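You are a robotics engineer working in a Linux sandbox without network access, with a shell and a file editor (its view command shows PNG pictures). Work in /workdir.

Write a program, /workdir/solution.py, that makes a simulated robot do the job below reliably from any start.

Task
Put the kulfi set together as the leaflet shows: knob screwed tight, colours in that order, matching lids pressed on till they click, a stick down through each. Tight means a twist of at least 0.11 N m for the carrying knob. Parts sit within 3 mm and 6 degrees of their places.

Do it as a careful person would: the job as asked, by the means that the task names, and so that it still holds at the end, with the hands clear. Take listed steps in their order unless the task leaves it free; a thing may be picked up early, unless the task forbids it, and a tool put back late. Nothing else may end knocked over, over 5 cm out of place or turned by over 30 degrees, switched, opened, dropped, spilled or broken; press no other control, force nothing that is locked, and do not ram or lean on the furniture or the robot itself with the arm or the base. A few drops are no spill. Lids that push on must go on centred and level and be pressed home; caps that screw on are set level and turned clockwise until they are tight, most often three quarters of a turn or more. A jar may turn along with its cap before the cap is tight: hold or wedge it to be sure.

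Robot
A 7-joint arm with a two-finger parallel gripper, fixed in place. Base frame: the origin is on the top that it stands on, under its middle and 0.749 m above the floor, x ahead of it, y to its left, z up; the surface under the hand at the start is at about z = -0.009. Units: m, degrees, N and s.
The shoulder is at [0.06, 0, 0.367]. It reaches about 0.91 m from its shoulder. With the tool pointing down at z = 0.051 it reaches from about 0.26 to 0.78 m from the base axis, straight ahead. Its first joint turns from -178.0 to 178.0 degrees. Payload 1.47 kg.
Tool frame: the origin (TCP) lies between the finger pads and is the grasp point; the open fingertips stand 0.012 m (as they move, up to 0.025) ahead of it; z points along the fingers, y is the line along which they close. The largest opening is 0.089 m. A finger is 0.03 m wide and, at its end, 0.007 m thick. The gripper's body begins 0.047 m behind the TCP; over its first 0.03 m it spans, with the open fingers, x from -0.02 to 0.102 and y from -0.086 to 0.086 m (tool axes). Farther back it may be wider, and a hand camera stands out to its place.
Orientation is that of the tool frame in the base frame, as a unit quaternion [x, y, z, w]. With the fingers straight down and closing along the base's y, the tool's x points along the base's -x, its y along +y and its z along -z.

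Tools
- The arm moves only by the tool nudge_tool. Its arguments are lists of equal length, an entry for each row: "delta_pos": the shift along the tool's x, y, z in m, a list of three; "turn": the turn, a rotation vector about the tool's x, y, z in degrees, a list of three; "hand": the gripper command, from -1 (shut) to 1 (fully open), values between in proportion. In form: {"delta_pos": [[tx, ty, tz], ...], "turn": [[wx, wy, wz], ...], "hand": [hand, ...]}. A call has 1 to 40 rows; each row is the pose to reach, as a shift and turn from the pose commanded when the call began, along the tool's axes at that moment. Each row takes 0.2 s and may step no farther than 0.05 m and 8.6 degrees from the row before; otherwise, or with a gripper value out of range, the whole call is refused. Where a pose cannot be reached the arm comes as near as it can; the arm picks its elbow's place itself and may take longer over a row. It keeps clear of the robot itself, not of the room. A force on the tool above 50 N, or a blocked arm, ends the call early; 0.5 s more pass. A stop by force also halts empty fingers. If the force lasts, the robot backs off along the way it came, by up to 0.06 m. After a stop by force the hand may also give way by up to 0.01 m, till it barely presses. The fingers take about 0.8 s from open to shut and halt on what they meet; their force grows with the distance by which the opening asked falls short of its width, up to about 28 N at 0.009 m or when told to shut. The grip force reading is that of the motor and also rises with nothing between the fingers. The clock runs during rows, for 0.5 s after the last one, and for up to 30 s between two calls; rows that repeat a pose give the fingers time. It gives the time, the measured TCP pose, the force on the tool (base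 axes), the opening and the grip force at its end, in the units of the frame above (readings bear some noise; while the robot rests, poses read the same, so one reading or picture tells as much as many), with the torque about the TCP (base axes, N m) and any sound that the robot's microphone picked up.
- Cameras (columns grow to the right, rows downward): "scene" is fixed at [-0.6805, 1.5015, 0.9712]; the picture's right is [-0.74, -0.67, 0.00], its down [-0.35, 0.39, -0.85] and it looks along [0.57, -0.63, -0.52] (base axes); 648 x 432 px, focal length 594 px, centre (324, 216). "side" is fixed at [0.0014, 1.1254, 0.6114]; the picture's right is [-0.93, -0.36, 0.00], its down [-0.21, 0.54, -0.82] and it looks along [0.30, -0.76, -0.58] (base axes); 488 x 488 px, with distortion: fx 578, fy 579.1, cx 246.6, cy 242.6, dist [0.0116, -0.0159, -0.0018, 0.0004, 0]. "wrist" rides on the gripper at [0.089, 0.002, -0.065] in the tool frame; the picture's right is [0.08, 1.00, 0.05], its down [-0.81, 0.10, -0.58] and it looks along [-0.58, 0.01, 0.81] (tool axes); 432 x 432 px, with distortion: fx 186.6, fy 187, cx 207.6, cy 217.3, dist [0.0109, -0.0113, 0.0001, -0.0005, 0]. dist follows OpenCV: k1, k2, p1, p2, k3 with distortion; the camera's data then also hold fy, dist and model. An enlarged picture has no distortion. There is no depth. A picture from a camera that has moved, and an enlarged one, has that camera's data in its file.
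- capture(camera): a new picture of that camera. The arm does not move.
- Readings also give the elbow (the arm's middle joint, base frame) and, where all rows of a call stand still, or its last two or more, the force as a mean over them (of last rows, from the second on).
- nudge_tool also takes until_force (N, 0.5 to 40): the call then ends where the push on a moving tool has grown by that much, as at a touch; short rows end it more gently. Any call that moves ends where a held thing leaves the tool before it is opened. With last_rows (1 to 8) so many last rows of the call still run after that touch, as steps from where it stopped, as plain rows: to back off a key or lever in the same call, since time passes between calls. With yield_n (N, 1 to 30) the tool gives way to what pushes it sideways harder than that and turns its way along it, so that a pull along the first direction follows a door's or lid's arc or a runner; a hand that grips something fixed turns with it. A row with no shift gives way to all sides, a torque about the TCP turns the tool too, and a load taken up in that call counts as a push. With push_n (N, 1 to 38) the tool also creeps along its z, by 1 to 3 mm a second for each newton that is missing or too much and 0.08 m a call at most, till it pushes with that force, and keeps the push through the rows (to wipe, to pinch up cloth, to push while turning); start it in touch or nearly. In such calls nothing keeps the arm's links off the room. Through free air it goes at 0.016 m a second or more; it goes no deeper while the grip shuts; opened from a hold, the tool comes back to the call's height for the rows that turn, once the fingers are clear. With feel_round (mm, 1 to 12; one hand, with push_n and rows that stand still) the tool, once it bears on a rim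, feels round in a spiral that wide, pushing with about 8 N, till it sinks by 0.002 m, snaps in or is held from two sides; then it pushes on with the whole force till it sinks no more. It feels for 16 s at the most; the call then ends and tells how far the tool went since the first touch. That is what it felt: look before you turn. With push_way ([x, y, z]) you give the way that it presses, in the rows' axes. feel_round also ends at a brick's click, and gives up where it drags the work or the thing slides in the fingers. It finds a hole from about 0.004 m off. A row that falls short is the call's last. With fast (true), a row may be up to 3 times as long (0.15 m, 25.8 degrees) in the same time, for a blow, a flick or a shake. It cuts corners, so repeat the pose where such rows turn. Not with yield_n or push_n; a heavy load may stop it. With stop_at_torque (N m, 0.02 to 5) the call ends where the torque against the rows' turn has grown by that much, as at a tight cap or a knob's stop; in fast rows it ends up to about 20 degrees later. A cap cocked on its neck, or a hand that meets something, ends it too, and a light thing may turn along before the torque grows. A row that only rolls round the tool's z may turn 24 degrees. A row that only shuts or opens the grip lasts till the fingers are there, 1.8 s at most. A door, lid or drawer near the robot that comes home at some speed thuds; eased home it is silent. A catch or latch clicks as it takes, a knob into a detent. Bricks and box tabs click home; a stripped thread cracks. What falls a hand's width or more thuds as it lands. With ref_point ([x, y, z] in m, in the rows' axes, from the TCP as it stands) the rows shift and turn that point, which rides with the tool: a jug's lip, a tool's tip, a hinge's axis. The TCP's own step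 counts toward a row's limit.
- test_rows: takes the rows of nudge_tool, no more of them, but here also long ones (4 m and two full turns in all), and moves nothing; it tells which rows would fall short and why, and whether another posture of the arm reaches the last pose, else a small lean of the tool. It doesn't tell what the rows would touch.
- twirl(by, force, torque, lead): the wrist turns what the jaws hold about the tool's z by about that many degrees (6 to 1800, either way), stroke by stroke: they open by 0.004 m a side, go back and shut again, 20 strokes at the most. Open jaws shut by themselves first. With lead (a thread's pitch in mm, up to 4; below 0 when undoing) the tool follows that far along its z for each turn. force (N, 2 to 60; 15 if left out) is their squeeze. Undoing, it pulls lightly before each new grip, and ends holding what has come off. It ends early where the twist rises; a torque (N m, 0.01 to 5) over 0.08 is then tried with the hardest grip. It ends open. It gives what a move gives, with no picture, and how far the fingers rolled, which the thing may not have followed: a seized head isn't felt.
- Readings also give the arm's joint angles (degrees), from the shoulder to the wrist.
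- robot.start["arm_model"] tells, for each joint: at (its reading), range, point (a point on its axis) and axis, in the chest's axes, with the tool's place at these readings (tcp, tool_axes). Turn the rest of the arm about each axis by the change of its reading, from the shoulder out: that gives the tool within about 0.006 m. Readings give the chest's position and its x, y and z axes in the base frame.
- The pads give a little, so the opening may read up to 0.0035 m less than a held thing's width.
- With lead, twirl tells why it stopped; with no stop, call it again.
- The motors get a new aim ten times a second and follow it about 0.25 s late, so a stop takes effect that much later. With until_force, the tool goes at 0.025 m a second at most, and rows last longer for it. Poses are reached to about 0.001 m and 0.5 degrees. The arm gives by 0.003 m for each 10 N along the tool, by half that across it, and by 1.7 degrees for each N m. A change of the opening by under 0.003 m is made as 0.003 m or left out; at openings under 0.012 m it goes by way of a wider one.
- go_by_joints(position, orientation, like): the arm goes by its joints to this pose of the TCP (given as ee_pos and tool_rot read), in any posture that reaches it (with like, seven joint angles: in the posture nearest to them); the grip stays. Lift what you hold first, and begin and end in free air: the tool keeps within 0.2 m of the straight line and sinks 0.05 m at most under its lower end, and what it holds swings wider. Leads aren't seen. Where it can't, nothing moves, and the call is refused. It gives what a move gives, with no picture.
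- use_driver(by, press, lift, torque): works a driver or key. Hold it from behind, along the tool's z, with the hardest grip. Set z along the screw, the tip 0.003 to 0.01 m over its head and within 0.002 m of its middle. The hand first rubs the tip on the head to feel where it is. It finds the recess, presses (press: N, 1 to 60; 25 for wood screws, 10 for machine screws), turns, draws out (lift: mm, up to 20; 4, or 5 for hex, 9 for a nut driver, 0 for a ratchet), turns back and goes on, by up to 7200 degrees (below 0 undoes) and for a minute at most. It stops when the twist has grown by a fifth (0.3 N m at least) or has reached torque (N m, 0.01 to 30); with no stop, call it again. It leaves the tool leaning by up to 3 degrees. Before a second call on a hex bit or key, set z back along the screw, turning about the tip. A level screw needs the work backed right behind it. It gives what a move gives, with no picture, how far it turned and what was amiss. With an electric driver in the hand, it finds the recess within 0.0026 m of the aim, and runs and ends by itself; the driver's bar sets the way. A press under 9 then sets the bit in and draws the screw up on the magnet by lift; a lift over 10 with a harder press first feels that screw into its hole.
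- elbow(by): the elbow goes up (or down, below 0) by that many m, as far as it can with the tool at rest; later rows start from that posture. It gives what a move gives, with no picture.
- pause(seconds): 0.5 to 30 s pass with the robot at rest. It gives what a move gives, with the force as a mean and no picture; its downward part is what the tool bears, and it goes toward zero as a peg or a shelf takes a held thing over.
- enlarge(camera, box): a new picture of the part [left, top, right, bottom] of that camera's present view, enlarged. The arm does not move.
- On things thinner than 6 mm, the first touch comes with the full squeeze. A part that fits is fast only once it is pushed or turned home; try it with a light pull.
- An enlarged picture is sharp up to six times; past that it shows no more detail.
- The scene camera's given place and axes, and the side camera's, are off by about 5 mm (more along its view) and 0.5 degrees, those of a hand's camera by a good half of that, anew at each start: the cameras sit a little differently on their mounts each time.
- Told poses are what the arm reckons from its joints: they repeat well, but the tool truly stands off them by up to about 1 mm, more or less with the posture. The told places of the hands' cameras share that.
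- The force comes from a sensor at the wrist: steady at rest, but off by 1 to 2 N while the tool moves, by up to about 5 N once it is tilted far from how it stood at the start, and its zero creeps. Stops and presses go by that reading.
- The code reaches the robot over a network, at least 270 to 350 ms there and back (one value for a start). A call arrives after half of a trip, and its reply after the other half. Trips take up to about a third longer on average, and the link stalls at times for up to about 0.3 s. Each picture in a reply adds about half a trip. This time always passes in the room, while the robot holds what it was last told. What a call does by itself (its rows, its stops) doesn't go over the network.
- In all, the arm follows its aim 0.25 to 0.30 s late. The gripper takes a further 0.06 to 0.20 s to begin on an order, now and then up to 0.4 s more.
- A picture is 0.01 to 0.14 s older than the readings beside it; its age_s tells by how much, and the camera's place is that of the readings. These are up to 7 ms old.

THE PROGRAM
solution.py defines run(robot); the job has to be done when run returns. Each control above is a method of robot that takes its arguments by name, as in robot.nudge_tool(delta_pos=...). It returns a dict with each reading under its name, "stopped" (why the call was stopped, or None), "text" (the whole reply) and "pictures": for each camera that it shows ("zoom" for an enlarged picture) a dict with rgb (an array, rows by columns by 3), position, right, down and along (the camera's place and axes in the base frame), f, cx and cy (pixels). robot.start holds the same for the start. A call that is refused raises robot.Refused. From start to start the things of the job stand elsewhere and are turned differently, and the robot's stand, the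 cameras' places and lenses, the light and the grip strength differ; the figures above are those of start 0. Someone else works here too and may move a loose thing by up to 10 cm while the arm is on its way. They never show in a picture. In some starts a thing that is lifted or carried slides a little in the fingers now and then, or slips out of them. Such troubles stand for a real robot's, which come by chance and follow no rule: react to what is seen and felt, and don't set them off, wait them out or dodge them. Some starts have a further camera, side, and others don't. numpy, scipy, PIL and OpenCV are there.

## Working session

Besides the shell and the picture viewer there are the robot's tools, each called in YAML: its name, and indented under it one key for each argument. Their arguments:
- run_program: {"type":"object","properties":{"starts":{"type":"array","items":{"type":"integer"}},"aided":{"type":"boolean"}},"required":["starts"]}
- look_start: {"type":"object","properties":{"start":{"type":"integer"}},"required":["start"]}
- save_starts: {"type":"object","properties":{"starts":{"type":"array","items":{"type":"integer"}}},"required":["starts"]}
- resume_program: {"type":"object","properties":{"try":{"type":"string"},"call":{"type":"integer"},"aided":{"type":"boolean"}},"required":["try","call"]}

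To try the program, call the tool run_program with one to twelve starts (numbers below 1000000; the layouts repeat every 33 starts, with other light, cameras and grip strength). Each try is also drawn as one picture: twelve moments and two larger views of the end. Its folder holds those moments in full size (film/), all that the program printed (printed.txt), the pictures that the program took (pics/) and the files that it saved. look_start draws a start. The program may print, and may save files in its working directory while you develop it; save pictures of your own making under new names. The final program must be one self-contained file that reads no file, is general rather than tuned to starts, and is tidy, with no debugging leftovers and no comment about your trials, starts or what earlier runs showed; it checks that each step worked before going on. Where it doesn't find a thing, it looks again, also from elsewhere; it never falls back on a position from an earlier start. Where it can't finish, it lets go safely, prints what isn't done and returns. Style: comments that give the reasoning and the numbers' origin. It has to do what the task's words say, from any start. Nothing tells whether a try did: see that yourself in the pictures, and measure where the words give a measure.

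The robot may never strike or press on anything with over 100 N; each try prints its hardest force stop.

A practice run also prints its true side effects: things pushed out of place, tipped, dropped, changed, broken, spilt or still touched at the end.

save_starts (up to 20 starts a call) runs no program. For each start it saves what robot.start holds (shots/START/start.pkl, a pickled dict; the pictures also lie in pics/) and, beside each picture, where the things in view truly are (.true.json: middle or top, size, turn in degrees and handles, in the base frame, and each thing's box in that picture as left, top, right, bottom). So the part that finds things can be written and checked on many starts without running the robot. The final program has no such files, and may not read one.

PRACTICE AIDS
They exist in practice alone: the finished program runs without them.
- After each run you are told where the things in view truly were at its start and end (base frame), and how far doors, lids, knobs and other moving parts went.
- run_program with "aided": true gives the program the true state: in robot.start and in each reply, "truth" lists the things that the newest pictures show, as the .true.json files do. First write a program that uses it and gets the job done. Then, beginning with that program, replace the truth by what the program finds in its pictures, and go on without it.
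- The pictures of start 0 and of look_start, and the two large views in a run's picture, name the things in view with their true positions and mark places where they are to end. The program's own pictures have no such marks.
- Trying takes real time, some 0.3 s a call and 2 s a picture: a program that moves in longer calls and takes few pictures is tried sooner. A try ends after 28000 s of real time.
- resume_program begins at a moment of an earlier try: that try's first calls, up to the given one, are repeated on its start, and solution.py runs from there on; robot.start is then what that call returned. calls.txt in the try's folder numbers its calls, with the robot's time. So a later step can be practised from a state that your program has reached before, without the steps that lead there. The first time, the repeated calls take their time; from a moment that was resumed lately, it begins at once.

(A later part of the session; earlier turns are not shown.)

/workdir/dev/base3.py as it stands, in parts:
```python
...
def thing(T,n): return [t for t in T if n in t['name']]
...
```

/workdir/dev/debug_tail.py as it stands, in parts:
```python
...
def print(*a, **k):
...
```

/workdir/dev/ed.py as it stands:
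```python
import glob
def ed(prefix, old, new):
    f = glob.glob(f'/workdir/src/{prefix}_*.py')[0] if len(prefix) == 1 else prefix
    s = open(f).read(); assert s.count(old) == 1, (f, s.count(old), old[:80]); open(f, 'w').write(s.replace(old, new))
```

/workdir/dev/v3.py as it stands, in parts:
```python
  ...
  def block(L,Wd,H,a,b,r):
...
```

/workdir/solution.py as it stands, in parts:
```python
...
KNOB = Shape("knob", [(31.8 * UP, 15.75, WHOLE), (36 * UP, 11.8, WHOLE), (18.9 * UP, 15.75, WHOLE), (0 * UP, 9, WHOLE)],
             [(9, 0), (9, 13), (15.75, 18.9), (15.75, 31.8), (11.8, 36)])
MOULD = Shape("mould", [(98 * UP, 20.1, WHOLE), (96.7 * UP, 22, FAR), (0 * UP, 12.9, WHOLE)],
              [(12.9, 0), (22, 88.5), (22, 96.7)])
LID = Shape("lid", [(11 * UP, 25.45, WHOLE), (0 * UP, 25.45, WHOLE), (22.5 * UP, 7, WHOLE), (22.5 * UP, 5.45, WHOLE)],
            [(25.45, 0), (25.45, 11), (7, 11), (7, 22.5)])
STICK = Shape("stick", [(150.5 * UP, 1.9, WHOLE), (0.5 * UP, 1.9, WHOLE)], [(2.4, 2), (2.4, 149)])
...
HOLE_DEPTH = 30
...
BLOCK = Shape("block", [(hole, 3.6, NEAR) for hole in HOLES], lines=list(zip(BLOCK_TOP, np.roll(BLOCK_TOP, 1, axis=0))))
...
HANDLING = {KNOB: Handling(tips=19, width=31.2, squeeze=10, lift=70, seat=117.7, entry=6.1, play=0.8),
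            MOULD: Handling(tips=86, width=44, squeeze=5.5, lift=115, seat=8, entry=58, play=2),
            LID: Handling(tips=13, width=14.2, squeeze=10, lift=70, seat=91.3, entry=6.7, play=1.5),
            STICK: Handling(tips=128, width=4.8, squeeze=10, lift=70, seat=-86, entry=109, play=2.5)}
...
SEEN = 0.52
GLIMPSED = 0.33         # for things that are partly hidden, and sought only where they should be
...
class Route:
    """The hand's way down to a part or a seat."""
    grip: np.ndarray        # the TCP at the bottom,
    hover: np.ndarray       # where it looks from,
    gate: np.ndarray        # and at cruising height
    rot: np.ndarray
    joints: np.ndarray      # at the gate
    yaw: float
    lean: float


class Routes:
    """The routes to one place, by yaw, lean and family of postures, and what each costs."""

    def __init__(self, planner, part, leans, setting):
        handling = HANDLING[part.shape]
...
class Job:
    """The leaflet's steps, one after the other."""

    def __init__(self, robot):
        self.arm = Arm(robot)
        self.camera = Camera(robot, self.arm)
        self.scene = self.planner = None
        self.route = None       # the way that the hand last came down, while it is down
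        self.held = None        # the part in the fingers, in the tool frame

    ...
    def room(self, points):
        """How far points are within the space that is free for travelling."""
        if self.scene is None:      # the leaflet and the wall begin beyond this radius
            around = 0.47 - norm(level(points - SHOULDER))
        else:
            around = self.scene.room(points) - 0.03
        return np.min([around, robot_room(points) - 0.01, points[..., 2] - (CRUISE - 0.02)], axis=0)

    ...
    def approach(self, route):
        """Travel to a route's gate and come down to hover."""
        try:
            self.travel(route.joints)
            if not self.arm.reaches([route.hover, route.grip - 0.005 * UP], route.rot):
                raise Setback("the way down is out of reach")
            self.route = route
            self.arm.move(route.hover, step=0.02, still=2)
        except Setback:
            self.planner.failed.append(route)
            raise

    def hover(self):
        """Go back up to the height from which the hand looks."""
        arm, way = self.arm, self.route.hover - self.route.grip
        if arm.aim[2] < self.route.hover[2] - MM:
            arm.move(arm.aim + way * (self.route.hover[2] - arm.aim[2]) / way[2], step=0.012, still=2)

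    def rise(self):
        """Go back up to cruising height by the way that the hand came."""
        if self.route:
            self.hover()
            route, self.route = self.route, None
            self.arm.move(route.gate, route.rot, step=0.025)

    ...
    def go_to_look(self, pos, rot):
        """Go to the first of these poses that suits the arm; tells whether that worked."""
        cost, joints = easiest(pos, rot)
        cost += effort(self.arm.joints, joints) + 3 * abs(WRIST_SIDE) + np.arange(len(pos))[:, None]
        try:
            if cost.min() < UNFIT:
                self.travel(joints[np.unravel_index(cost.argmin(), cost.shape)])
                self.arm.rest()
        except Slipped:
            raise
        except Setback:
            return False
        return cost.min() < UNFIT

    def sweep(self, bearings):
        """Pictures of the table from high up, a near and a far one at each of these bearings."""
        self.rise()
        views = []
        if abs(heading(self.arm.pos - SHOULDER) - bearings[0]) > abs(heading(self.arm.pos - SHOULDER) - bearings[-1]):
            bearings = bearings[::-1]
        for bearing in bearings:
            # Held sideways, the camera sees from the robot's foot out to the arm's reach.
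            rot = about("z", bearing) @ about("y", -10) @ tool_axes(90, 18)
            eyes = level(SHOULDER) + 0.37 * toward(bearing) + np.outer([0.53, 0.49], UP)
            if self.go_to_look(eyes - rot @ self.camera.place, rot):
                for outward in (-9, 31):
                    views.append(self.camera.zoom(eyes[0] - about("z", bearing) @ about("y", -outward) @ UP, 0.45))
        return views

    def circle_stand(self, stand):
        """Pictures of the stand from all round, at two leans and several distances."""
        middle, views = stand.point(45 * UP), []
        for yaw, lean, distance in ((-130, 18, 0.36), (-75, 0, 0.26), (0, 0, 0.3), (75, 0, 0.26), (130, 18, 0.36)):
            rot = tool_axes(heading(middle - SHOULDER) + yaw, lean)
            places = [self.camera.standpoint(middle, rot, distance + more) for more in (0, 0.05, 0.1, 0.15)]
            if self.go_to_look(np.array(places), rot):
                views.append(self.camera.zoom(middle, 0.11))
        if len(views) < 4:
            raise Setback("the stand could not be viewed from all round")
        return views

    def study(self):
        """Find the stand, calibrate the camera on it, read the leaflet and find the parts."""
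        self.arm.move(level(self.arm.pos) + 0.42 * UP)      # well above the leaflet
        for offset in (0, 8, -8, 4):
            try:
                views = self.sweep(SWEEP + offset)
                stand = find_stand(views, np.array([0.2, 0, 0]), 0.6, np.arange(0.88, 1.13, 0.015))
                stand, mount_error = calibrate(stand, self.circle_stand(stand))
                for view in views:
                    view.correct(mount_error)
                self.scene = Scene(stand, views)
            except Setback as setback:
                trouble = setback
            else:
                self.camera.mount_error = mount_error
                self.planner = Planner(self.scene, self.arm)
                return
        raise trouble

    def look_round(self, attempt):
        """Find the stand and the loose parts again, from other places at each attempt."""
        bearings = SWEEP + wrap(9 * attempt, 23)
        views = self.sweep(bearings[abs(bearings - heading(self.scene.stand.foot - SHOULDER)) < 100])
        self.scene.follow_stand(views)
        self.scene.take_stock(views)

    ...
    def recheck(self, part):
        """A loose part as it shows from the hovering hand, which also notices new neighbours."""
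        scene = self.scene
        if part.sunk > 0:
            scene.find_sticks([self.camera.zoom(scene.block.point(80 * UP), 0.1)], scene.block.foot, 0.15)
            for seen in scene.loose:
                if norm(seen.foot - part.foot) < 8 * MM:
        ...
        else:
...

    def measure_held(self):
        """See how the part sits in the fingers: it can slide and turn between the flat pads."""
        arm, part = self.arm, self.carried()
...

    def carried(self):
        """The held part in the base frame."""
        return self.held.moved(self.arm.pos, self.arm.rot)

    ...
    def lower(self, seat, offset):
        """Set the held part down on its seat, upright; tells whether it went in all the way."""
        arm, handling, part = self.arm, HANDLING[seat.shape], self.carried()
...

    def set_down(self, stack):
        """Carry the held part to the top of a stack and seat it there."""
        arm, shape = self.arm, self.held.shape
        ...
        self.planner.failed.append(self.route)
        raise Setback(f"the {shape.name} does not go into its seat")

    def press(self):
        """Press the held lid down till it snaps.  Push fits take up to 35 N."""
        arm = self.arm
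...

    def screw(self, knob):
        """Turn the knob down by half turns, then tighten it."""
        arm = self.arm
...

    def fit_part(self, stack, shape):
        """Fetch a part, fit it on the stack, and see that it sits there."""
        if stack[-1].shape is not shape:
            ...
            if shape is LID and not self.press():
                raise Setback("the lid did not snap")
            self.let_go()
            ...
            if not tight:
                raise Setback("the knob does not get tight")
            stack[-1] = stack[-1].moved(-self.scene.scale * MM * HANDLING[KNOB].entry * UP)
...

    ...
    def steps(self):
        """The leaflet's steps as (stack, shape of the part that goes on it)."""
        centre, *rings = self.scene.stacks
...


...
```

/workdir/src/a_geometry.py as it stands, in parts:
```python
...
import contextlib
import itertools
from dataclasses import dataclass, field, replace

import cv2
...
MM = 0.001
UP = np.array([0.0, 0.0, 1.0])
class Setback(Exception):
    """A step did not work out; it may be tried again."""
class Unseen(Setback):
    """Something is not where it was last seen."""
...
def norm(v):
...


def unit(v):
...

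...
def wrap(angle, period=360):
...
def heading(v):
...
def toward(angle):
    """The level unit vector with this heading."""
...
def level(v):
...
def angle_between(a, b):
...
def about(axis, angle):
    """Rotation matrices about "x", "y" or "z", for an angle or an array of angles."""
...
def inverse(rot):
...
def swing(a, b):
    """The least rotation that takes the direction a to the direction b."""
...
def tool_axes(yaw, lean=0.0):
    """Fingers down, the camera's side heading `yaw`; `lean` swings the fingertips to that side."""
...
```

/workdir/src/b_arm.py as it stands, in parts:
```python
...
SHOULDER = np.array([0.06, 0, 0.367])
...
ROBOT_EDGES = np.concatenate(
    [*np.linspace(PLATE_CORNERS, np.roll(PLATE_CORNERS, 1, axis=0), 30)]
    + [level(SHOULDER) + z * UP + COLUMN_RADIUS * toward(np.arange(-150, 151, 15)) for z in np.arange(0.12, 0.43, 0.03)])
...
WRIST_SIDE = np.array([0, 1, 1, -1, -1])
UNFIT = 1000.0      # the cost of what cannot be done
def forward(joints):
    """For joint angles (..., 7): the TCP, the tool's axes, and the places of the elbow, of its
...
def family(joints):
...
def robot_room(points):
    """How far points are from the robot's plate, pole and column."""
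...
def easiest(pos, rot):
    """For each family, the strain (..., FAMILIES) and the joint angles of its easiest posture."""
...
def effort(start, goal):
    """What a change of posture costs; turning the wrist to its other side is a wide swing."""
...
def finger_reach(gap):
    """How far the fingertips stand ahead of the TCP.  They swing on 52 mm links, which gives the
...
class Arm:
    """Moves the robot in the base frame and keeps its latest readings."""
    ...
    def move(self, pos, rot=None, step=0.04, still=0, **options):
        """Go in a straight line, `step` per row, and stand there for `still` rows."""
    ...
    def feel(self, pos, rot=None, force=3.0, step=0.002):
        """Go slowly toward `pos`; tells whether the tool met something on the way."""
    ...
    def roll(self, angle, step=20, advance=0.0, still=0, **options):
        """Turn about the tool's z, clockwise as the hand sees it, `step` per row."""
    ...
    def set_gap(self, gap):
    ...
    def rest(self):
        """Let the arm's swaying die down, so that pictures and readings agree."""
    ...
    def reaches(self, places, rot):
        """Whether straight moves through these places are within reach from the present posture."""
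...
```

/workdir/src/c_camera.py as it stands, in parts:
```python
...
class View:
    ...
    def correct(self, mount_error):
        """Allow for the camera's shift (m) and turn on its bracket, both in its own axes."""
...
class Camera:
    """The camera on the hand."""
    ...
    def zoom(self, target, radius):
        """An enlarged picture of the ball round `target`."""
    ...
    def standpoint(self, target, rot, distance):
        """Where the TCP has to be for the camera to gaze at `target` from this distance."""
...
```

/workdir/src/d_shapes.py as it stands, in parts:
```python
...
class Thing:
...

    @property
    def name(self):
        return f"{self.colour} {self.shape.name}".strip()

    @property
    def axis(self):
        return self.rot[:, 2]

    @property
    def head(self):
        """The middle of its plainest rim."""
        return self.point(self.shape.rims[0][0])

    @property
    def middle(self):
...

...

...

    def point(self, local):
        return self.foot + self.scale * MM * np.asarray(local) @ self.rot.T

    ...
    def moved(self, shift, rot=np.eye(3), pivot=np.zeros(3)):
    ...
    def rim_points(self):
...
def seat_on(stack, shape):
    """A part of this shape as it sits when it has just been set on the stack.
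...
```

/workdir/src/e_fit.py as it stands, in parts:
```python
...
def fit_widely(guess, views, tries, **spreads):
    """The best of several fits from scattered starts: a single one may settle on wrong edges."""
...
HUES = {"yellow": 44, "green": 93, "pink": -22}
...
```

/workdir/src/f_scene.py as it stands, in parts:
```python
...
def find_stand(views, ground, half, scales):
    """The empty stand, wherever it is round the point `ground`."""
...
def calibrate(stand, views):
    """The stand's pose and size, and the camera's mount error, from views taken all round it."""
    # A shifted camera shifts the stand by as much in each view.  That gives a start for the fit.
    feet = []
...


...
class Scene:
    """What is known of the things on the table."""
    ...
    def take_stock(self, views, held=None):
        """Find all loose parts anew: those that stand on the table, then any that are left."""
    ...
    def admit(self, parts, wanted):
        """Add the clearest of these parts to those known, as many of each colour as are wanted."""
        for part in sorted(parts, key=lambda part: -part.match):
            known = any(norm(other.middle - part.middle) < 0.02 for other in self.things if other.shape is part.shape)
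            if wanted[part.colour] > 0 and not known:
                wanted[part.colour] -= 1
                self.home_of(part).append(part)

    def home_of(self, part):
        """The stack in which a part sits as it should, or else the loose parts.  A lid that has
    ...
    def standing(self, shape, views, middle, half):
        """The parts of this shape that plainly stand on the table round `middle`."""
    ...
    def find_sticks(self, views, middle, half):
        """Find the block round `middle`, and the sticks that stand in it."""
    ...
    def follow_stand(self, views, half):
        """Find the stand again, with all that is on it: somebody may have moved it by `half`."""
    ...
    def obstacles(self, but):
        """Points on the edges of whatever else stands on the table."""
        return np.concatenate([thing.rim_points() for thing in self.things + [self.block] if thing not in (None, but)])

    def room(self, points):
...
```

```bash
cd /workdir && ls runs/023_start107 runs/023_start107/pics | head -30; cat runs/023_start107/printed.txt | head; sed -n 1,60p runs/023_start107/log.txt | cut -c1-220; cat dev/st.py
```

```text
runs/023_start107:
calls.txt
film
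film.png
log.txt
pics
printed.txt
rec.pkl
solution.py

runs/023_start107/pics:
000_scene.json
000_scene.png
000_side.json
000_side.png
000_wrist.json
000_wrist.png
001_wrist.json
001_wrist.png
006_zoom.json
006_zoom.png
007_zoom.json
007_zoom.png
011_zoom.json
011_zoom.png
012_zoom.json
012_zoom.png
015_zoom.json
015_zoom.png
016_zoom.json
lid: the fingers missed the lid
lid: the lid is no longer where it was
[63 86s] take_stock #0
      black knob [363.  -14.4   1.7] tilt 0.0 m 0.85
      green mould [ 63.2 551.7   0.5] tilt 0.0 m 0.81
      yellow mould [147.5 453.8   1.9] tilt 0.0 m 0.97
      pink mould [ 45.6 487.6   1.6] tilt 0.0 m 0.88
      yellow mould [177.7 367.1   3.7] tilt 0.0 m 0.90
      green mould [113.3 366.3   3.4] tilt 0.0 m 0.88
      pink mould [130.2 524.1   1.2] tilt 0.0 m 0.87
      yellow lid [322.8  47.2   2.8] tilt 0.0 m 0.83
      yellow lid [264.  -16.2   3.2] tilt 0.0 m 0.80
      pink lid [200.7 -64.    2.2] tilt 0.0 m 0.80
      pink lid [ 345.8 -113.5    1.9] tilt 0.0 m 0.78
      green lid [ 194.3 -130.2    2.7] tilt 0.0 m 0.77
      green lid [175.8  36.3   2.7] tilt 0.0 m 0.73
      stick [276.3 478.1   6.2] tilt 2.4 m 0.75
      stick [241.8 472.6   6.3] tilt 3.6 m 0.50
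      stick [285.8 430.7   6.3] tilt 2.1 m 0.64
      stick [251.4 425.4   6.2] tilt 2.8 m 0.50
      stick [267.5 525.3   6.3] tilt 2.2 m 0.57
      stick [232.2 517.8   6.2] tilt 1.9 m 0.71
[63 86s] study black stand [255.4 191.4  -2.4] tilt 0.0 m 0.81 s 1.063 mount [ 1.8  1.6  0.1 -0.  -2.   1.1] ['green', 'pink', 'yellow']
[63 86s] persist> ======== black knob r 0.274 real 125
[64 107s] approach> grip [365.1 -14.   46.3] yaw 13 lean -5 q [  1. -22.  -3. 150.  -2.  57. -10.]
[67 115s] approach at [  2.   1.  -4. 157.  -2.  26. -10.]
[68 115s]   #1 recheck black knob [363.4 -15.4   1.2] tilt 0.0 m 0.76 d(tool) [0.2 1.  0.5] turn [0. 0. 0.]
[68 115s] recheck black knob [363.4 -15.4   1.2] tilt 0.0 m 0.76
[71 122s] grip opening 34.1 of 33.2 held [ 1.4 -0.4 45. ] F [0.1 0.2 0.5] q [  1.  17.  -3. 156.  -1.  11. -11.]
[71 122s] approach> grip [257.2 192.5 167.3] yaw -14 lean -5 q [ 38. -30.   6. 156.   5.  59.  10.]
[76 130s] approach at [ 38. -28.   6. 158.   5.  55.  10.]
[77 130s]   #2 measure_held black knob [255.5 191.4 194.4] tilt 0.1 m 0.62 d(tool) [-0.1  0.1 -0.6] turn [-0.  -0.1  0. ]
[78 130s]   #3 measure black stand [255.4 191.4  -2.3] tilt 0.1 m 0.85 d(tool) [-0.   0.1 -0.1] turn [ 0.  -0.1 -0. ]
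[81 138s] lower True off [0. 0. 0.] foot-seat [-0.7 -0.3  1. ] F [-1.7 -0.6  1.2] q [ 37. -17.   7. 163.   5.  39.  10.]
[82 140s] approach> grip [255.6 191.4 167.5] yaw 86 lean 0 q [ 37. -36.   8. 161.   5.  55. -90.]
[87 149s] approach at [ 38. -33.   7. 162.   5.  51. -90.]
[88 149s]   #4 measure black knob [255.2 191.3 123.7] tilt 0.3 m 0.70 d(tool) [ 0.  -0.4 -0.9] turn [-0.   0.3  0. ]
[91 155s] grip opening 33.5 of 33.2 held [ 0.5 -0.2 44.9] F [-0.2  0.4  0.4] q [ 38. -21.   8. 168.   5.  33. -89.]
[154 321s] screw True M [-8.  6. 48.] F [0.3 0.3 0. ] z [255.4 191.2 162. ]
[157 326s]   #5 measure black knob [255.3 191.  116.9] tilt 0.1 m 0.70 d(tool) [-0.3 -0.5 -0.7] turn [ 0.   0.1 -0. ]
[157 326s] persist> ======== green mould r 0.233 real 350
[159 330s] approach> grip [113.3 366.3 118. ] yaw 78 lean 0 q [ 76. -19.   5. 136.   2.  63. -80.]
[162 335s] approach at [ 74. -11.   8. 146.   2.  46. -80.]
[163 335s]   #6 recheck green mould [113.5 366.    2.1] tilt 0.0 m 0.91 d(tool) [-0.4 -0.3  1.3] turn [0. 0. 0.]
[163 335s] recheck green mould [113.5 366.    2.1] tilt 0.0 m 0.91
[166 342s] grip opening 44.3 of 46.8 held [ -0.1  -0.3 114.8] F [0.4 0.7 0.1] q [ 72.   8.   9. 150.  -3.  23. -76.]
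[166 342s] approach> grip [257.4 123.1 120.7] yaw -82 lean 0 q [105. -33. -50. 136. 153. -69. -60.]
[168 347s] REFUSED go_by_joints it found no way there; nothing moved [ 80. -70.   0. 150.   3.   0. -80.]
[169 350s] REFUSED go_by_joints it found no way there; nothing moved [ 80. -70.   0. 150.   3.   0. -80.]
[171 354s] REFUSED go_by_joints it found no way there; nothing moved [ 80. -70.   0. 150. 153.   0. -60.]
[176 366s] approach at [107. -26. -60. 144. 152. -53. -62.]
[177 366s]   #7 measure_held green mould [256.2 124.9 127.7] tilt 0.4 m 0.80 d(tool) [-1.5  0.3  1.3] turn [-0.1 -0.3 -0. ]
[178 366s]   #8 measure green ring [255.7 124.4  -1.8] tilt 2.5 m 0.67 d(tool) [ 1.1  0.  -0.6] turn [-0.3 -2.5  0. ]
[183 379s] lower True off [0. 0. 0.] foot-seat [-0.5  0.4 -1.1] F [-0.3  0.   1. ] q [ 152.  -19. -108.  151.  140.  -29.  -50.]
[186 384s]   #9 measure green mould [259.1 121.1   7.6] tilt 0.4 m 0.92 d(tool) [ 0.9 -0.3 -1. ] turn [-0.2  0.4 -0. ]
[186 384s] persist> ======== green mould r 0.324 real 422
[188 388s] approach> grip [ 63.2 551.7 115.1] yaw 20 lean 0 q [ 88.  16.   2.  97.  -0.  67. -20.]
[188 388s] REFUSED go_by_joints it found no way there; nothing moved [ 32. -70.   0. 150. 154.   0. -62.]
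[189 391s] REFUSED go_by_joints it found no way there; nothing moved [ 32. -70.   0. 150. 154.   0. -62.]
[196 405s] approach at [ 85.  21.   6. 106.  -3.  53. -19.]
[197 405s]   #10 recheck green mould [ 62.9 551.6   2. ] tilt 0.0 m 0.91 d(tool) [ 0.  -0.4 -1.6] turn [0. 0. 0.]
[197 405s] recheck green mould [ 62.9 551.6   2. ] tilt 0.0 m 0.91
import re,glob,sys,numpy as np,collections
np.set_printoptions(precision=2,suppress=True,linewidth=200)
D=collections.defaultdict(list)
num=lambda s:[float(x) for x in s.split()]
for f in [g for a in sys.argv[1:] for g in glob.glob(f'/workdir/runs/{a}*/log.txt')]:
    cur=None;q=None
    for l in open(f):
        if m:=re.search(r'persist> =+ \w+ (\w+)',l): cur=m[1]
        if m:=re.match(r'      (?:\w+ )?(\w+) \[.* m (\S+)',l): D['sweep',m[1]].append([float(m[2])])
        if m:=re.search(r'#\d+ (\w+) (?:\w+ )?(\w+) \[.*tilt (\S+) m (\S+) d\(tool\) \[(.*?)\] turn \[(.*?)\]',l): D[m[1],m[2]].append([float(m[4]),float(m[3])]+num(m[5])+num(m[6])[1:2])
        if m:=re.search(r'lower (\w+) off.*foot-seat \[(.*?)\] F \[(.*?)\]',l): D['lower '+m[1],cur].append(num(m[2])+num(m[3]))
        if m:=re.search(r'press (\w+) F.*max \[(.*?)\]',l): D['press',m[1]].append(num(m[2]))
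        if m:=re.search(r'screw (\w+) M \[(.*?)\]',l): D['screw',m[1]].append(num(m[2])[2:])
        if m:=re.search(r'grip opening (\S+) of (\S+)',l): D['open',cur].append([float(m[1])-float(m[2])])
for k in sorted(D):
    a=np.array(D[k]); print(*k,len(a),'min',a.min(0),'p5 %.2f'%np.percentile(a[:,0],5),'max',a.max(0))
```

View /workdir/start0/pics/000_side.png

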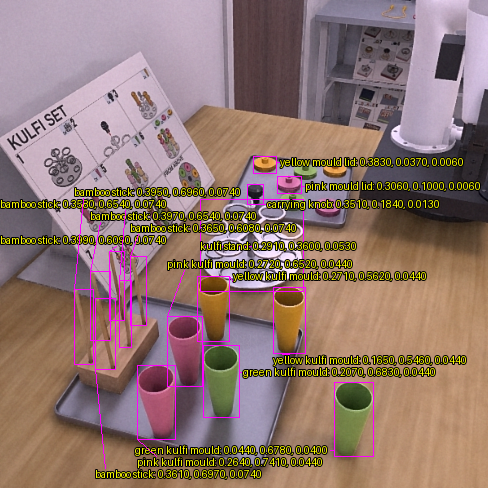

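```bash
cd /workdir/dev && cat > ../src/g_plan.py <<'EOF'
# ------------------------------------------------------------------------------------- planning

CRUISE = 0.21           # the hand and its load travel above this; the sticks reach 0.175 m
TRAY_RIM = 0.016
FINGER_ROOM = 0.010     # the fingers open this much wider than the part
PAD_HALF = 0.015        # half a finger's width
YAWS = np.arange(-180.0, 180, 10)
LEANS = np.arange(-30.0, 21, 5)             # with more, the fingers hide the seat from the camera
FALLEN_LEANS = np.arange(-100.0, 101, 5)    # a lying part has to be taken across its axis


def hand_boxes(gap):
    """Boxes (box, axis, low or high) in the tool frame that hold the hand, from pictures of it."""
    g = gap / MM / 2
    # From and to, in mm: x, y, and the height over the fingertips.
    finger = [(-15, 15, g, g + 7.5, 0, 42), (-8, 8, g, g + 15, 11, 42), (-15, 15, g, g + 28, 42, 52),
              (-15, 15, g, g + 39, 52, 63), (-15, 15, g, g + 50, 63, 90)]
    body = [(-28, 28, -54, 54, 66, 100), (-39, 39, -54, 54, 100, 300), (-62, -36, -20, 20, 100, 150)]
    camera = [(70, 112, -14, 14, 76, 115), (35, 80, -14, 14, 105, 160)]
    boxes = MM * np.concatenate([finger, np.multiply(finger, (1, 1, -1, -1, 1, 1)), body, camera]).reshape(-1, 3, 2)
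    boxes[:, 2] = finger_reach(gap) - boxes[:, 2]
    return np.sort(boxes)


def hand_corners(gap):
    return np.array([corner for box in hand_boxes(gap) for corner in itertools.product(*box)])


def placed(points, pos, rot):
    """Points of the tool frame in the base frame, for one pose or many."""
    return pos[..., None, :] + points @ inverse(rot)


def hand_room(pos, rot, gap, points):
    """How far the hand stays from these points, up to 0.02 m."""
    boxes = hand_boxes(gap).astype(np.float32)
    corners = placed(hand_corners(gap), pos, rot).reshape(-1, 3)
    points = points[np.all((points > corners.min(axis=0) - 0.02) & (points < corners.max(axis=0) + 0.02), axis=-1)]
    local = ((points - pos[..., None, :]) @ rot).astype(np.float32)
    near = np.all((local > boxes[..., 0].min(axis=0) - 0.02) & (local < boxes[..., 1].max(axis=0) + 0.02), axis=-1)
    room, local = np.full(near.shape, 0.02), local[near]
    room[near] = np.min([np.maximum(low - local, local - high).max(axis=-1) for low, high in inverse(boxes)], axis=0)
    return room.min(axis=-1, initial=0.02)


def grip_pose(part, yaw, lean):
    """The TCP and tool axes at which the pads hold `part`, for one yaw and lean or many.

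    The lean counts from the part's axis, and the yaw for a lying part from that axis's heading.
    """
    handling, waist = HANDLING[part.shape], part.waist
    rot = swing(UP, part.axis) @ tool_axes(yaw + part.lying * heading(part.axis), lean)
    x, z = rot[..., 0], rot[..., 2]
    # The pads have to stay over a floor: what the part rests on, or 2 mm over a lid's top.  Where
    # there is little room, leaning pads take the waist so near their lower corners that they cover it.
    if part.shape is LID:
        normal, room = part.axis, MM * handling.depth
    else:
        normal, room = UP, waist[2] - part.rim_points()[:, 2].min()
    side, down = (x @ normal)[..., None], np.maximum(-z @ normal, 1e-3)[..., None]
    inset = np.minimum(PAD_HALF, room / 2 / np.maximum(abs(side), 1e-3))
    depth = np.minimum(MM * handling.depth, (room - inset * abs(side)) / down)
    return waist + np.sign(side) * (PAD_HALF - inset) * x + (depth - finger_reach(part.width)) * z, rot


@dataclass
class Route:
    """The hand's way down to a part or a seat."""
    grip: np.ndarray        # the TCP at the bottom,
    hover: np.ndarray       # where it looks from,
    gate: np.ndarray        # and at cruising height
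    rot: np.ndarray
    joints: np.ndarray      # at the gate
    yaw: float
    lean: float


class Routes:
    """The routes to one place, by yaw, lean and family of postures, and what each costs."""

    def __init__(self, planner, part, leans, setting):
        handling = HANDLING[part.shape]
        self.yaws, self.leans = np.array([0.0, 180]) if part.lying else YAWS, np.array(leans)
        grip, self.rot = grip_pose(part, self.yaws[:, None], self.leans)
        back = -self.rot[..., 2]
        if setting:     # from 65 mm over its mouth, the part leaves the seat in sight
            hover = grip + MM * (handling.entry + 65) * UP
        else:           # low parts are lifted along the fingers, which leads away from the plate
            hover = grip + MM * handling.lift * (back if part.lying or part.shape in (KNOB, LID) else UP)
        # At cruising height the arm reaches less far out.
        out = level(hover - SHOULDER)
        gate = hover + (np.clip(norm(out), 0, 0.66) - norm(out))[..., None] * unit(out)
        lowest = placed(hand_corners(part.width), 0 * grip, self.rot)[..., 2].min(axis=-1)
        gate[..., 2] = np.maximum(CRUISE + np.maximum(norm(grip - part.foot), -lowest), hover[..., 2])
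        self.places = np.array([grip, hover, gate])

        strains, joints = easiest(self.places, self.rot)
        self.joints = joints[2]
        self.cost = strains.max(axis=0) + effort(joints[:-1], joints[1:]).sum(axis=0) + 0.6 * abs(WRIST_SIDE)
        wrist = forward(np.nan_to_num(joints[:2]))[2][-1]       # its housing is 0.06 m in radius
        self.cost += UNFIT * ((wrist[..., 2] < 0.17) | (planner.scene.room(wrist) < 0.07)).any(axis=0)
        room = np.min([planner.room(grip + share * (hover - grip), self.rot, part) for share in (0, 0.4, 1)], axis=0)
        # Pads that lean by over 20 degrees would hold a lying stick by their very corners.
        tilt, limit = angle_between(back, UP), 105 if setting else 21 if part.lying and part.shape is STICK else 55
        self.cost += (4 * np.maximum(1 - room / 0.012, 0) ** 2 + tilt / 20 + UNFIT * ((room < 0) | (tilt > limit)))[..., None]
        for route in planner.failed:
            alike = (norm(grip - route.grip) < 0.02) & (angle_between(self.rot[..., 1], route.rot[:, 1]) < 25)
            self.cost[alike & (abs(self.leans - route.lean) < 25), family(route.joints)] += 3

    def route(self, yaw, lean, kin):
        return Route(*self.places[:, yaw, lean], self.rot[yaw, lean], self.joints[yaw, lean, kin],
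                     self.yaws[yaw], self.leans[lean])


class Planner:
    """Chooses how the hand comes at the parts."""

    def __init__(self, scene, arm):
        self.scene, self.arm = scene, arm
        self.failed = []        # routes that did not work; others are preferred to them

    def room(self, pos, rot, part):
        """How far the hand stays from everything but `part`, when it is opened for that part."""
        gap = part.width + FINGER_ROOM
        things = hand_room(pos, rot, gap, np.concatenate([self.scene.obstacles(part), ROBOT_EDGES]))
        corners = placed(hand_corners(gap), pos, rot)
        trays = corners[..., hand_corners(gap)[:, 2] < 0, 2] - self.scene.table - TRAY_RIM       # all but the tips
        return np.min([things, trays.min(axis=-1), self.scene.room(corners).min(axis=-1) - 0.01], axis=0)

    def route(self, part, leans, setting=False, seat=None, roll=None):
        """The easiest route to `part`, or for `setting` it down there.

        A part keeps its lean in the fingers, so with a `seat` the lean has to suit that too, and the
        wrist had best turn over before the part is taken.  With `roll`, the last joint is to stand
        near that angle.
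        """
        routes = Routes(self, part, leans, setting)
        cost = routes.cost + effort(self.arm.joints, routes.joints)
        if seat is not None:
            onward = Routes(self, seat, leans, True).cost.min(axis=0)
            cost += (onward[:, None] + 3 * abs(WRIST_SIDE[:, None] - WRIST_SIDE)).min(axis=-1)
        if roll is not None:
            cost += np.nan_to_num((routes.joints[..., 6] - roll) / 20) ** 2
        if cost.min() >= UNFIT:
            raise Setback(f"the hand finds no way to the {part.name}")
        return routes.route(*np.unravel_index(cost.argmin(), cost.shape))
EOF
cat > ../src/h_job.py <<'EOF'
# ------------------------------------------------------------------------------------------ job

SWEEP_STEP = 23
SWEEP = np.arange(-130, 101, SWEEP_STEP)    # bearings from the shoulder that take in the whole table
TIGHT = 0.2             # N m: the task's 0.11, and as much again for the sensor's error
ATTEMPTS = 10           # at each step


class Job:
    """The leaflet's steps, one after the other."""

    def __init__(self, robot):
        self.arm = Arm(robot)
        self.camera = Camera(robot, self.arm)
        self.scene = self.planner = None
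        self.route = None       # the way that the hand last came down, while it is down
        self.held = None        # the part in the fingers, in the tool frame
        self.origin = None      # that part as it was found, and the route to it
        self.free_force = self.arm.force    # the force's reading with nothing in touch

    # ---- getting about

    def room(self, points):
        """How far points are within the space that is free for travelling."""
        if self.scene is None:      # the leaflet and the wall begin beyond this radius
            around = 0.47 - norm(level(points - SHOULDER))
        else:
            around = self.scene.room(points) - 0.03
        return np.min([around, robot_room(points) - 0.01, points[..., 2] - (CRUISE - 0.02)], axis=0)

    def outline(self):
        """Points on the hand and its load, in the tool frame."""
        return np.concatenate([hand_corners(self.arm.gap)] + ([self.held.rim_points()[::6]] if self.held else []))

    def travel(self, joints):
        self.rise()
        self.arm.travel(joints, self.outline(), self.room)

    def approach(self, route):
        """Travel to a route's gate and come down to hover."""
        try:
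            self.travel(route.joints)
            if not self.arm.reaches([route.hover, route.grip - 0.008 * UP], route.rot):
                raise Setback("the way down is out of reach")
            self.route = route
            self.arm.move(route.hover, step=0.02, still=2)
        except Setback as setback:
            if not isinstance(setback, Slipped):
                self.planner.failed.append(route)
            raise

    def hover(self):
        """Go back up to the height from which the hand looks."""
        arm, way = self.arm, self.route.hover - self.route.grip
        if arm.aim[2] < self.route.hover[2] - MM:
            arm.move(arm.aim + way * (self.route.hover[2] - arm.aim[2]) / way[2], step=0.012, still=2)

    def rise(self):
        """Go back up to cruising height by the way that the hand came."""
        if self.route and norm(self.arm.pos - self.route.gate) > 0.015:
            self.hover()
            self.arm.move(self.route.gate, self.route.rot, step=0.025)
        self.route = None

    # ---- looking

    def go_to_look(self, pos, rot):
        """Go to the first of these poses that suits the arm; tells whether that worked."""
        self.rise()
        cost, joints = easiest(pos, rot)
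        low = placed(self.outline(), pos, rot)[..., 2].min(axis=-1) < CRUISE - 0.02
        cost += effort(self.arm.joints, joints) + 3 * abs(WRIST_SIDE) + (np.arange(len(pos)) + UNFIT * low)[:, None]
        try:
            if cost.min() < UNFIT:
                self.travel(joints[np.unravel_index(cost.argmin(), cost.shape)])
                self.arm.rest()
        except Slipped:
            raise
        except Setback:
            return False
        return cost.min() < UNFIT

    def sweep(self, bearings):
        """Pictures of the table from high up, a near and a far one at each of these bearings."""
        views = []
        if heading(self.arm.pos - SHOULDER) > np.mean(bearings):
            bearings = bearings[::-1]
        for bearing in bearings:
            # Held sideways, the camera sees from the robot's foot out to the arm's reach.
            rot = about("z", bearing) @ about("y", -10) @ tool_axes(90, 18)
            eyes = level(SHOULDER) + 0.37 * toward(bearing) + np.outer([0.53, 0.49], UP)
            if self.go_to_look(eyes - rot @ self.camera.place, rot):
                for outward in (-9, 31):
                    views.append(self.camera.zoom(eyes[0] - about("z", bearing) @ about("y", -outward) @ UP, 0.45))
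        if not views:
            raise Setback("the arm gets to no place from which to look")
        return views

    def circle_stand(self, stand):
        """Pictures of the stand from all round, at two leans and several distances."""
        middle, views = stand.point(45 * UP), []
        for yaw, lean, distance in ((-130, 18, 0.36), (-75, 0, 0.26), (0, 0, 0.3), (75, 0, 0.26), (130, 18, 0.36)):
            rot = tool_axes(heading(middle - SHOULDER) + yaw, lean)
            places = [self.camera.standpoint(middle, rot, distance + more) for more in (0, 0.05, 0.1, 0.15)]
            if self.go_to_look(np.array(places), rot):
                views.append(self.camera.zoom(middle, 0.11))
        return views

    def study(self):
        """Find the stand, calibrate the camera on it, read the leaflet and find the parts."""
        self.arm.move(level(self.arm.pos) + 0.42 * UP)      # well above the leaflet
        for offset in (0, 8, -8, 4):
            try:
                views = self.sweep(SWEEP + offset)
                stand = find_stand(views, np.array([0.2, 0, 0]), 0.6, np.arange(0.88, 1.13, 0.015))
                stand, mount_error = calibrate(stand, self.circle_stand(stand))
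                for view in views:
                    view.correct(mount_error)
                self.scene = Scene(stand, views)
            except Setback as setback:
                trouble = setback
            else:
                self.camera.mount_error = mount_error
                self.planner = Planner(self.scene, self.arm)
                self.scene.take_stock(views)
                return
        raise trouble

    def look_round(self, attempt):
        """Find the stand and the loose parts again, from other places at each attempt."""
        scene = self.scene
        bearings = SWEEP + wrap(9 * attempt, SWEEP_STEP)
        views = self.sweep(bearings[abs(bearings - heading(scene.stand.foot - SHOULDER)) < 110])
        scene.follow_stand(views, 0.12)
        close = self.circle_stand(scene.stand)
        if close:
            scene.follow_stand(close, 0.01)
        scene.take_stock(views + close, self.held)

    def close_up(self, thing, margin):
        """A picture of as much of a thing as stands out of what holds it."""
        points = thing.rim_points()
        points = points[thing.local(points)[:, 2] > thing.sunk]
        return self.camera.zoom(points.mean(axis=0), norm(points - points.mean(axis=0)).max() + margin)

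    def measure(self, thing):
        """A thing as a close picture shows it, with its plainest rim in the right place."""
        seen = fit_widely(thing, [self.close_up(thing, 0.02)], 4, shift=(1.5 * MM, 1.5 * MM, MM), turn=1,
                          pivot=thing.head, reach=4 * MM)
        if seen.match < GLIMPSED or norm(level(seen.head - thing.head)) > 5 * MM:
            raise Unseen(f"the {thing.name} is not where it should be")
        return seen

    def recheck(self, part):
        """A loose part as it shows from the hovering hand, which also notices new neighbours."""
        scene = self.scene
        if part.sunk == HOLE_DEPTH:
            scene.find_sticks([self.camera.zoom(scene.block.point(80 * UP), 0.1)], scene.block.foot, 0.15)
            seen = next(filter(part.same, scene.loose), None)
        else:
            view = self.camera.zoom(part.middle, 0.085)
            scene.forget(part)
            # One picture tells the height of a fallen part less well than the sweep did.
            freedom = dict(shift=(3 * MM, 3 * MM, MM), turn=(2, 2, 4)) if part.tilt else dict(shift=3 * MM)
            seen = fit_widely(part, [view], 4, pivot=part.middle, reach=6 * MM, **freedom)
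            if seen.match > (GLIMPSED if part.lying else SEEN):
                scene.loose.append(seen)
                for shape in (MOULD, LID):
                    scene.admit(scene.standing(shape, [view], part.foot, 0.13), Counter(list(HUES)))
        if seen not in scene.loose or norm(level(seen.middle - part.middle)) > 8 * MM:
            raise Unseen(f"the {part.name} is no longer where it was")
        return seen

    def measure_held(self):
        """See how the part sits in the fingers: it can slide and turn between the flat pads."""
        arm, part = self.arm, self.carried()
        view = self.close_up(part, 0.012)
        fits = [fit_widely(part, [view], 6, shift=(slide, 0.5 * MM, slide), turn=(0.5, turn, 0.5), axes=arm.rot,
                           pivot=part.waist, reach=4 * MM) for slide, turn in ((2 * MM, 3), (4 * MM, 6))]
        seen = max(fits, key=lambda thing: thing.match)
        if seen.match > GLIMPSED:
            self.hold(seen)

    # ---- handling

    def hold(self, part):
        self.held = replace(part, sunk=BARE).moved(-self.arm.pos, self.arm.rot.T, self.arm.pos)

    def carried(self):
        """The held part in the base frame."""
        return self.held.moved(self.arm.pos, self.arm.rot)

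    def pose_for(self, goal):
        """The TCP and tool axes that bring the held part to `goal`."""
        part = self.carried()
        turn = swing(part.axis, goal.axis)
        return goal.foot + turn @ (self.arm.pos - part.foot), turn @ self.arm.rot

    def straddle(self, part):
        """Come down round a part from hovering, with a last look before the fingers get to it."""
        arm, route = self.arm, self.route
        pos, rot = grip_pose(part, route.yaw, route.lean)
        if self.planner.room(pos, rot, part) < -MM:
            raise Setback(f"something now stands beside the {part.name}")
        arm.move(pos + 0.04 * unit(route.hover - route.grip), rot, step=0.02, still=2)
        self.measure(part)
        # Beside a lying part the fingertips feel for the table.
        met = arm.feel(pos - part.lying * 3 * MM * UP, force=5, step=0.001 if part.lying else 0.005)
        if met and not (part.lying and arm.pos[2] < pos[2] + 3 * MM):
            self.planner.failed.append(route)
            raise Setback(f"the fingers met something on the way to the {part.name}")
        return part.moved(arm.pos - pos) if met else part

    def close(self, part):
        arm = self.arm
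        arm.set_gap(max(part.width - MM * HANDLING[part.shape].squeeze, 0))
        if not max(part.width - 4.2 * MM, 1.5 * MM) < arm.opening < part.width + 3 * MM:    # the pads give a little
            arm.set_gap(part.width + FINGER_ROOM)
            raise Setback(f"the fingers missed the {part.name}")
        arm.held_width = arm.opening
        self.hold(part)

    def let_go(self):
        part, self.held = self.held, None
        self.arm.set_gap(part.width + FINGER_ROOM)

    def choose(self, seat):
        """A part that suits this seat, and the route to it.  Fallen parts come first, as they are in
        the way, and then the nearest, which frees the way to the rest."""
        parts = [part for part in self.scene.loose if part.name == seat.name]
        parts += [part.moved(0, part.rot @ about("x", 180) @ part.rot.T, part.middle)
                  for part in parts if part.lying and part.shape is STICK]      # a stick's ends are alike
        trouble = f"no {seat.name} is in sight"
        for part in sorted(parts, key=lambda part: (not part.lying, norm(part.foot - SHOULDER))):
            try:
                return part, self.planner.route(part, FALLEN_LEANS if part.tilt > 20 else LEANS, seat=seat)
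            except Setback as setback:
                trouble = setback
        raise Unseen(trouble)

    def fetch(self, seat):
        """Pick up a part that suits this seat."""
        self.rise()
        part, route = self.choose(seat)
        self.arm.set_gap(part.width + FINGER_ROOM)
        self.approach(route)
        part = self.straddle(self.recheck(part))
        self.close(part)
        self.scene.forget(part)
        self.origin = part, route

    def put_back(self):
        """Set the held part down as it was found."""
        part, route = self.origin
        self.approach(route)
        self.measure_held()
        pos, rot = self.pose_for(part)
        self.arm.move(pos + route.hover - route.grip, rot)
        self.arm.feel(pos - 0.005 * UP)
        self.let_go()
        self.scene.loose.append(part)

    def lower(self, seat, offset):
        """Set the held part down on its seat, upright; tells whether it went in all the way."""
        arm, entry = self.arm, seat.scale * MM * HANDLING[seat.shape].entry
        home, rot = self.pose_for(seat.moved(offset))
        arm.move(home + (entry + 0.015) * UP, rot, step=0.015)
        # Friction leaves the arm a little off its aim, and alike all the way down.
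        arm.move(home + (entry + 0.005) * UP, step=0.004)
        home = home + level(arm.aim - arm.pos)
        met = entry > 0.02 and (arm.feel(home + (entry - 0.008) * UP) or arm.feel(home + 0.008 * UP, force=5, step=0.005))
        met = met or arm.feel(home - 0.008 * UP, step=0.001)
        high = seat.foot[2] + 2.5 * MM      # a knob that sits on its stud's chamfer is 4 mm high
        if self.carried().foot[2] > high:
            self.measure_held()             # it may just have slid down in the fingers
        if met and self.carried().foot[2] < high:
            return True
        arm.move(level(arm.aim) + (home[2] + entry + 0.008) * UP, step=0.01)
        return False

    def set_down(self, stack):
        """Carry the held part to the top of a stack and seat it there."""
        arm, shape = self.arm, self.held.shape
        handling = HANDLING[shape]
        lean = np.degrees(np.arctan2(self.held.axis[0], -self.held.axis[2]))
        self.approach(self.planner.route(seat_on(stack, shape), [lean], setting=True))
        # Where a part stops high, it is looked at again, and then tried round about the aim.
        around = toward(np.array([0, 180, 60, 240, 120, 300]) + self.route.yaw)
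        for offsets in ([0 * UP], [0 * UP, *around], [0 * UP, *(1.9 * around @ about("z", 30))]):
            self.hover()
            seat = seat_on(stack[:-1] + [self.measure(stack[-1])] if self.route.has_view else stack, shape)
            arm.feel(*self.pose_for(seat.moved(MM * (seat.scale * handling.entry + 20) * UP)), force=5, step=0.005)
            arm.rest()
            self.measure_held()
            self.free_force = arm.force
            for offset in offsets:
                if self.lower(seat, 1.2 * MM * handling.play * offset):
                    return seat
        self.planner.failed.append(self.route)
        raise Unseen(f"the {shape.name} does not go into its seat")

    def press(self):
        """Press the held lid down till it snaps.  Push fits take up to 35 N."""
        arm = self.arm
        for _ in range(25):
            push = arm.force - self.free_force
            if "snap" in arm.heard or push[2] > 41:
                break
            # The arm yields sideways as it presses; following that force keeps the stand in place.
            arm.move(arm.aim - 1.5 * MM * UP + 0.15 * MM * level(push), still=2)
        arm.move(arm.aim + 0.3 * MM * push[2] * UP)
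        if "snap" not in arm.heard:
            raise Setback("the lid did not snap")

    def screw(self, stack):
        """Turn the knob down by half turns, then tighten it."""
        arm, knob = self.arm, stack[-1]
        self.rise()
        arm.set_gap(knob.width + FINGER_ROOM)
        self.approach(self.planner.route(knob, [0], roll=-90))
        self.straddle(knob.moved(level(self.measure(knob).head - knob.head)))
        start = arm.aim_rot
        for _ in range(24):     # the thread has six turns of 1 mm
            slack = arm.moment[2]
            self.close(stack[-1])
            # Stops come late, so the turn is slow, lest the thread be strained.
            if arm.roll(180, step=4.6, advance=0.5 * MM, stop_at_torque=0.08):
                for _ in range(8):
                    arm.roll(2, still=2)
                    if arm.moment[2] - slack > TIGHT:
                        return self.let_go()
            stack[-1] = stack[-1].moved(-0.5 * MM * UP)
            self.let_go()
            arm.roll(-angle_between(start[:, 0], arm.aim_rot[:, 0]))
        raise Setback("the knob does not get tight")

    def inspect(self, stack):
        """See that the part last fitted on a stack sits there, now that the hand has let go."""
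        if not (self.route and self.route.has_view):
            self.approach(self.planner.route(stack[-1], LEANS, setting=True))
        self.hover()
        try:
            self.measure(stack[-1])
        except Unseen:
            if stack[-1].shape in (MOULD, STICK):       # knob and lids are known to be fast
                stack.pop()
            raise

    def fit_part(self, stack, shape):
        """Fetch a part, fit it on the stack, and see that it sits there."""
        if stack[-1].shape is not shape:
            if not self.held:
                self.fetch(seat_on(stack, shape))
            self.arm.heard = ""
            seat = self.set_down(stack)
            if shape is LID:
                self.press()
            self.let_go()
            stack.append(seat)
        if shape is KNOB:
            self.screw(stack)
        self.inspect(stack)

    def persist(self, stack, shape):
        """Carry out one step.  After a setback the part is gripped anew, and if something was not
        where it should be, everything is looked at again."""
        lost = False
        for attempt in range(ATTEMPTS):
            try:
                if self.held and shape is not STICK:        # a stick's hole in the block is too tight for that
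                    self.put_back()
                if lost:
                    self.look_round(attempt)
                    lost = False
                return self.fit_part(stack, shape)
            except Setback as setback:
                trouble, lost = setback, lost or isinstance(setback, Unseen)
                if isinstance(setback, Slipped):
                    self.held = None
        raise trouble

    def steps(self):
        """The leaflet's steps as (stack, shape of the part that goes on it)."""
        centre, *rings = self.scene.stacks
        rings.sort(key=lambda stack: norm(stack[0].foot - SHOULDER))
        by_step = sorted(rings, key=lambda stack: self.scene.step_colours.index(stack[0].colour))
        return ([(centre, KNOB)] + [(ring, MOULD) for ring in by_step]
                + [(ring, LID) for ring in rings[::-1]] + [(ring, STICK) for ring in rings])

    def withdraw(self):
        """Leave the hand empty and clear of everything."""
        with contextlib.suppress(Setback):
            if self.held:
                self.put_back()
        with contextlib.suppress(Setback):
            self.rise()


def run(robot):
    job, steps = Job(robot), []
    try:
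        job.study()
        steps = job.steps()
        while steps:
            job.persist(*steps[0])
            steps.pop(0)
    except (Setback, robot.Refused) as trouble:
        left = Counter(shape.name for _, shape in steps)
        print(f"Stopped: {trouble}.  Not fitted:", ", ".join(f"{count} x {name}" for name, count in left.items()) or "all")
    job.withdraw()
EOF
python3 - <<'EOF'
from ed import ed
ed('a','import itertools\n','import itertools\nfrom collections import Counter\n')
ed('d','''    def point(self, local):
        return self.foot''','''    @property
    def waist(self):
        return self.point(HANDLING[self.shape].waist * UP)

    @property
    def width(self):
        return self.scale * MM * HANDLING[self.shape].width

    def same(self, other):
        """Whether two sightings are of one part; two parts of a kind are never this close."""
        return other.shape is self.shape and norm(other.middle - self.middle) < 0.02

    def point(self, local):
        return self.foot''')
ed('f','''            known = any(norm(other.middle - part.middle) < 0.02 for other in self.things if other.shape is part.shape)
            if wanted[part.colour] > 0 and not known:
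                wanted[part.colour] -= 1
                self.home_of(part).append(part)
''','''            if wanted[part.colour] > 0 and not any(map(part.same, self.things)):
                wanted[part.colour] -= 1
                self.home_of(part).append(part)

    def forget(self, part):
        self.loose = [other for other in self.loose if not part.same(other)]
''')
ed('f','''        return np.concatenate([thing.rim_points() for thing in self.things + [self.block] if thing not in (None, but)])
''','''        points = [thing.rim_points() for thing in self.things if not but.same(thing)]
        if self.block:
            points += [self.block.point(np.linspace(*ends, 20)) for ends in BLOCK.lines]
        return np.concatenate(points)
''')
ed('f','''    # A shifted camera shifts''','''    if len(views) < 4:
        raise Setback("the stand could not be viewed from all round")
    # A shifted camera shifts''')
ed('g','''    lean: float

''','''    lean: float

    @property
    def has_view(self):
        return LEANS[0] - 3 < self.lean < LEANS[-1] + 3

''')
EOF
```

```text
(no output)
```

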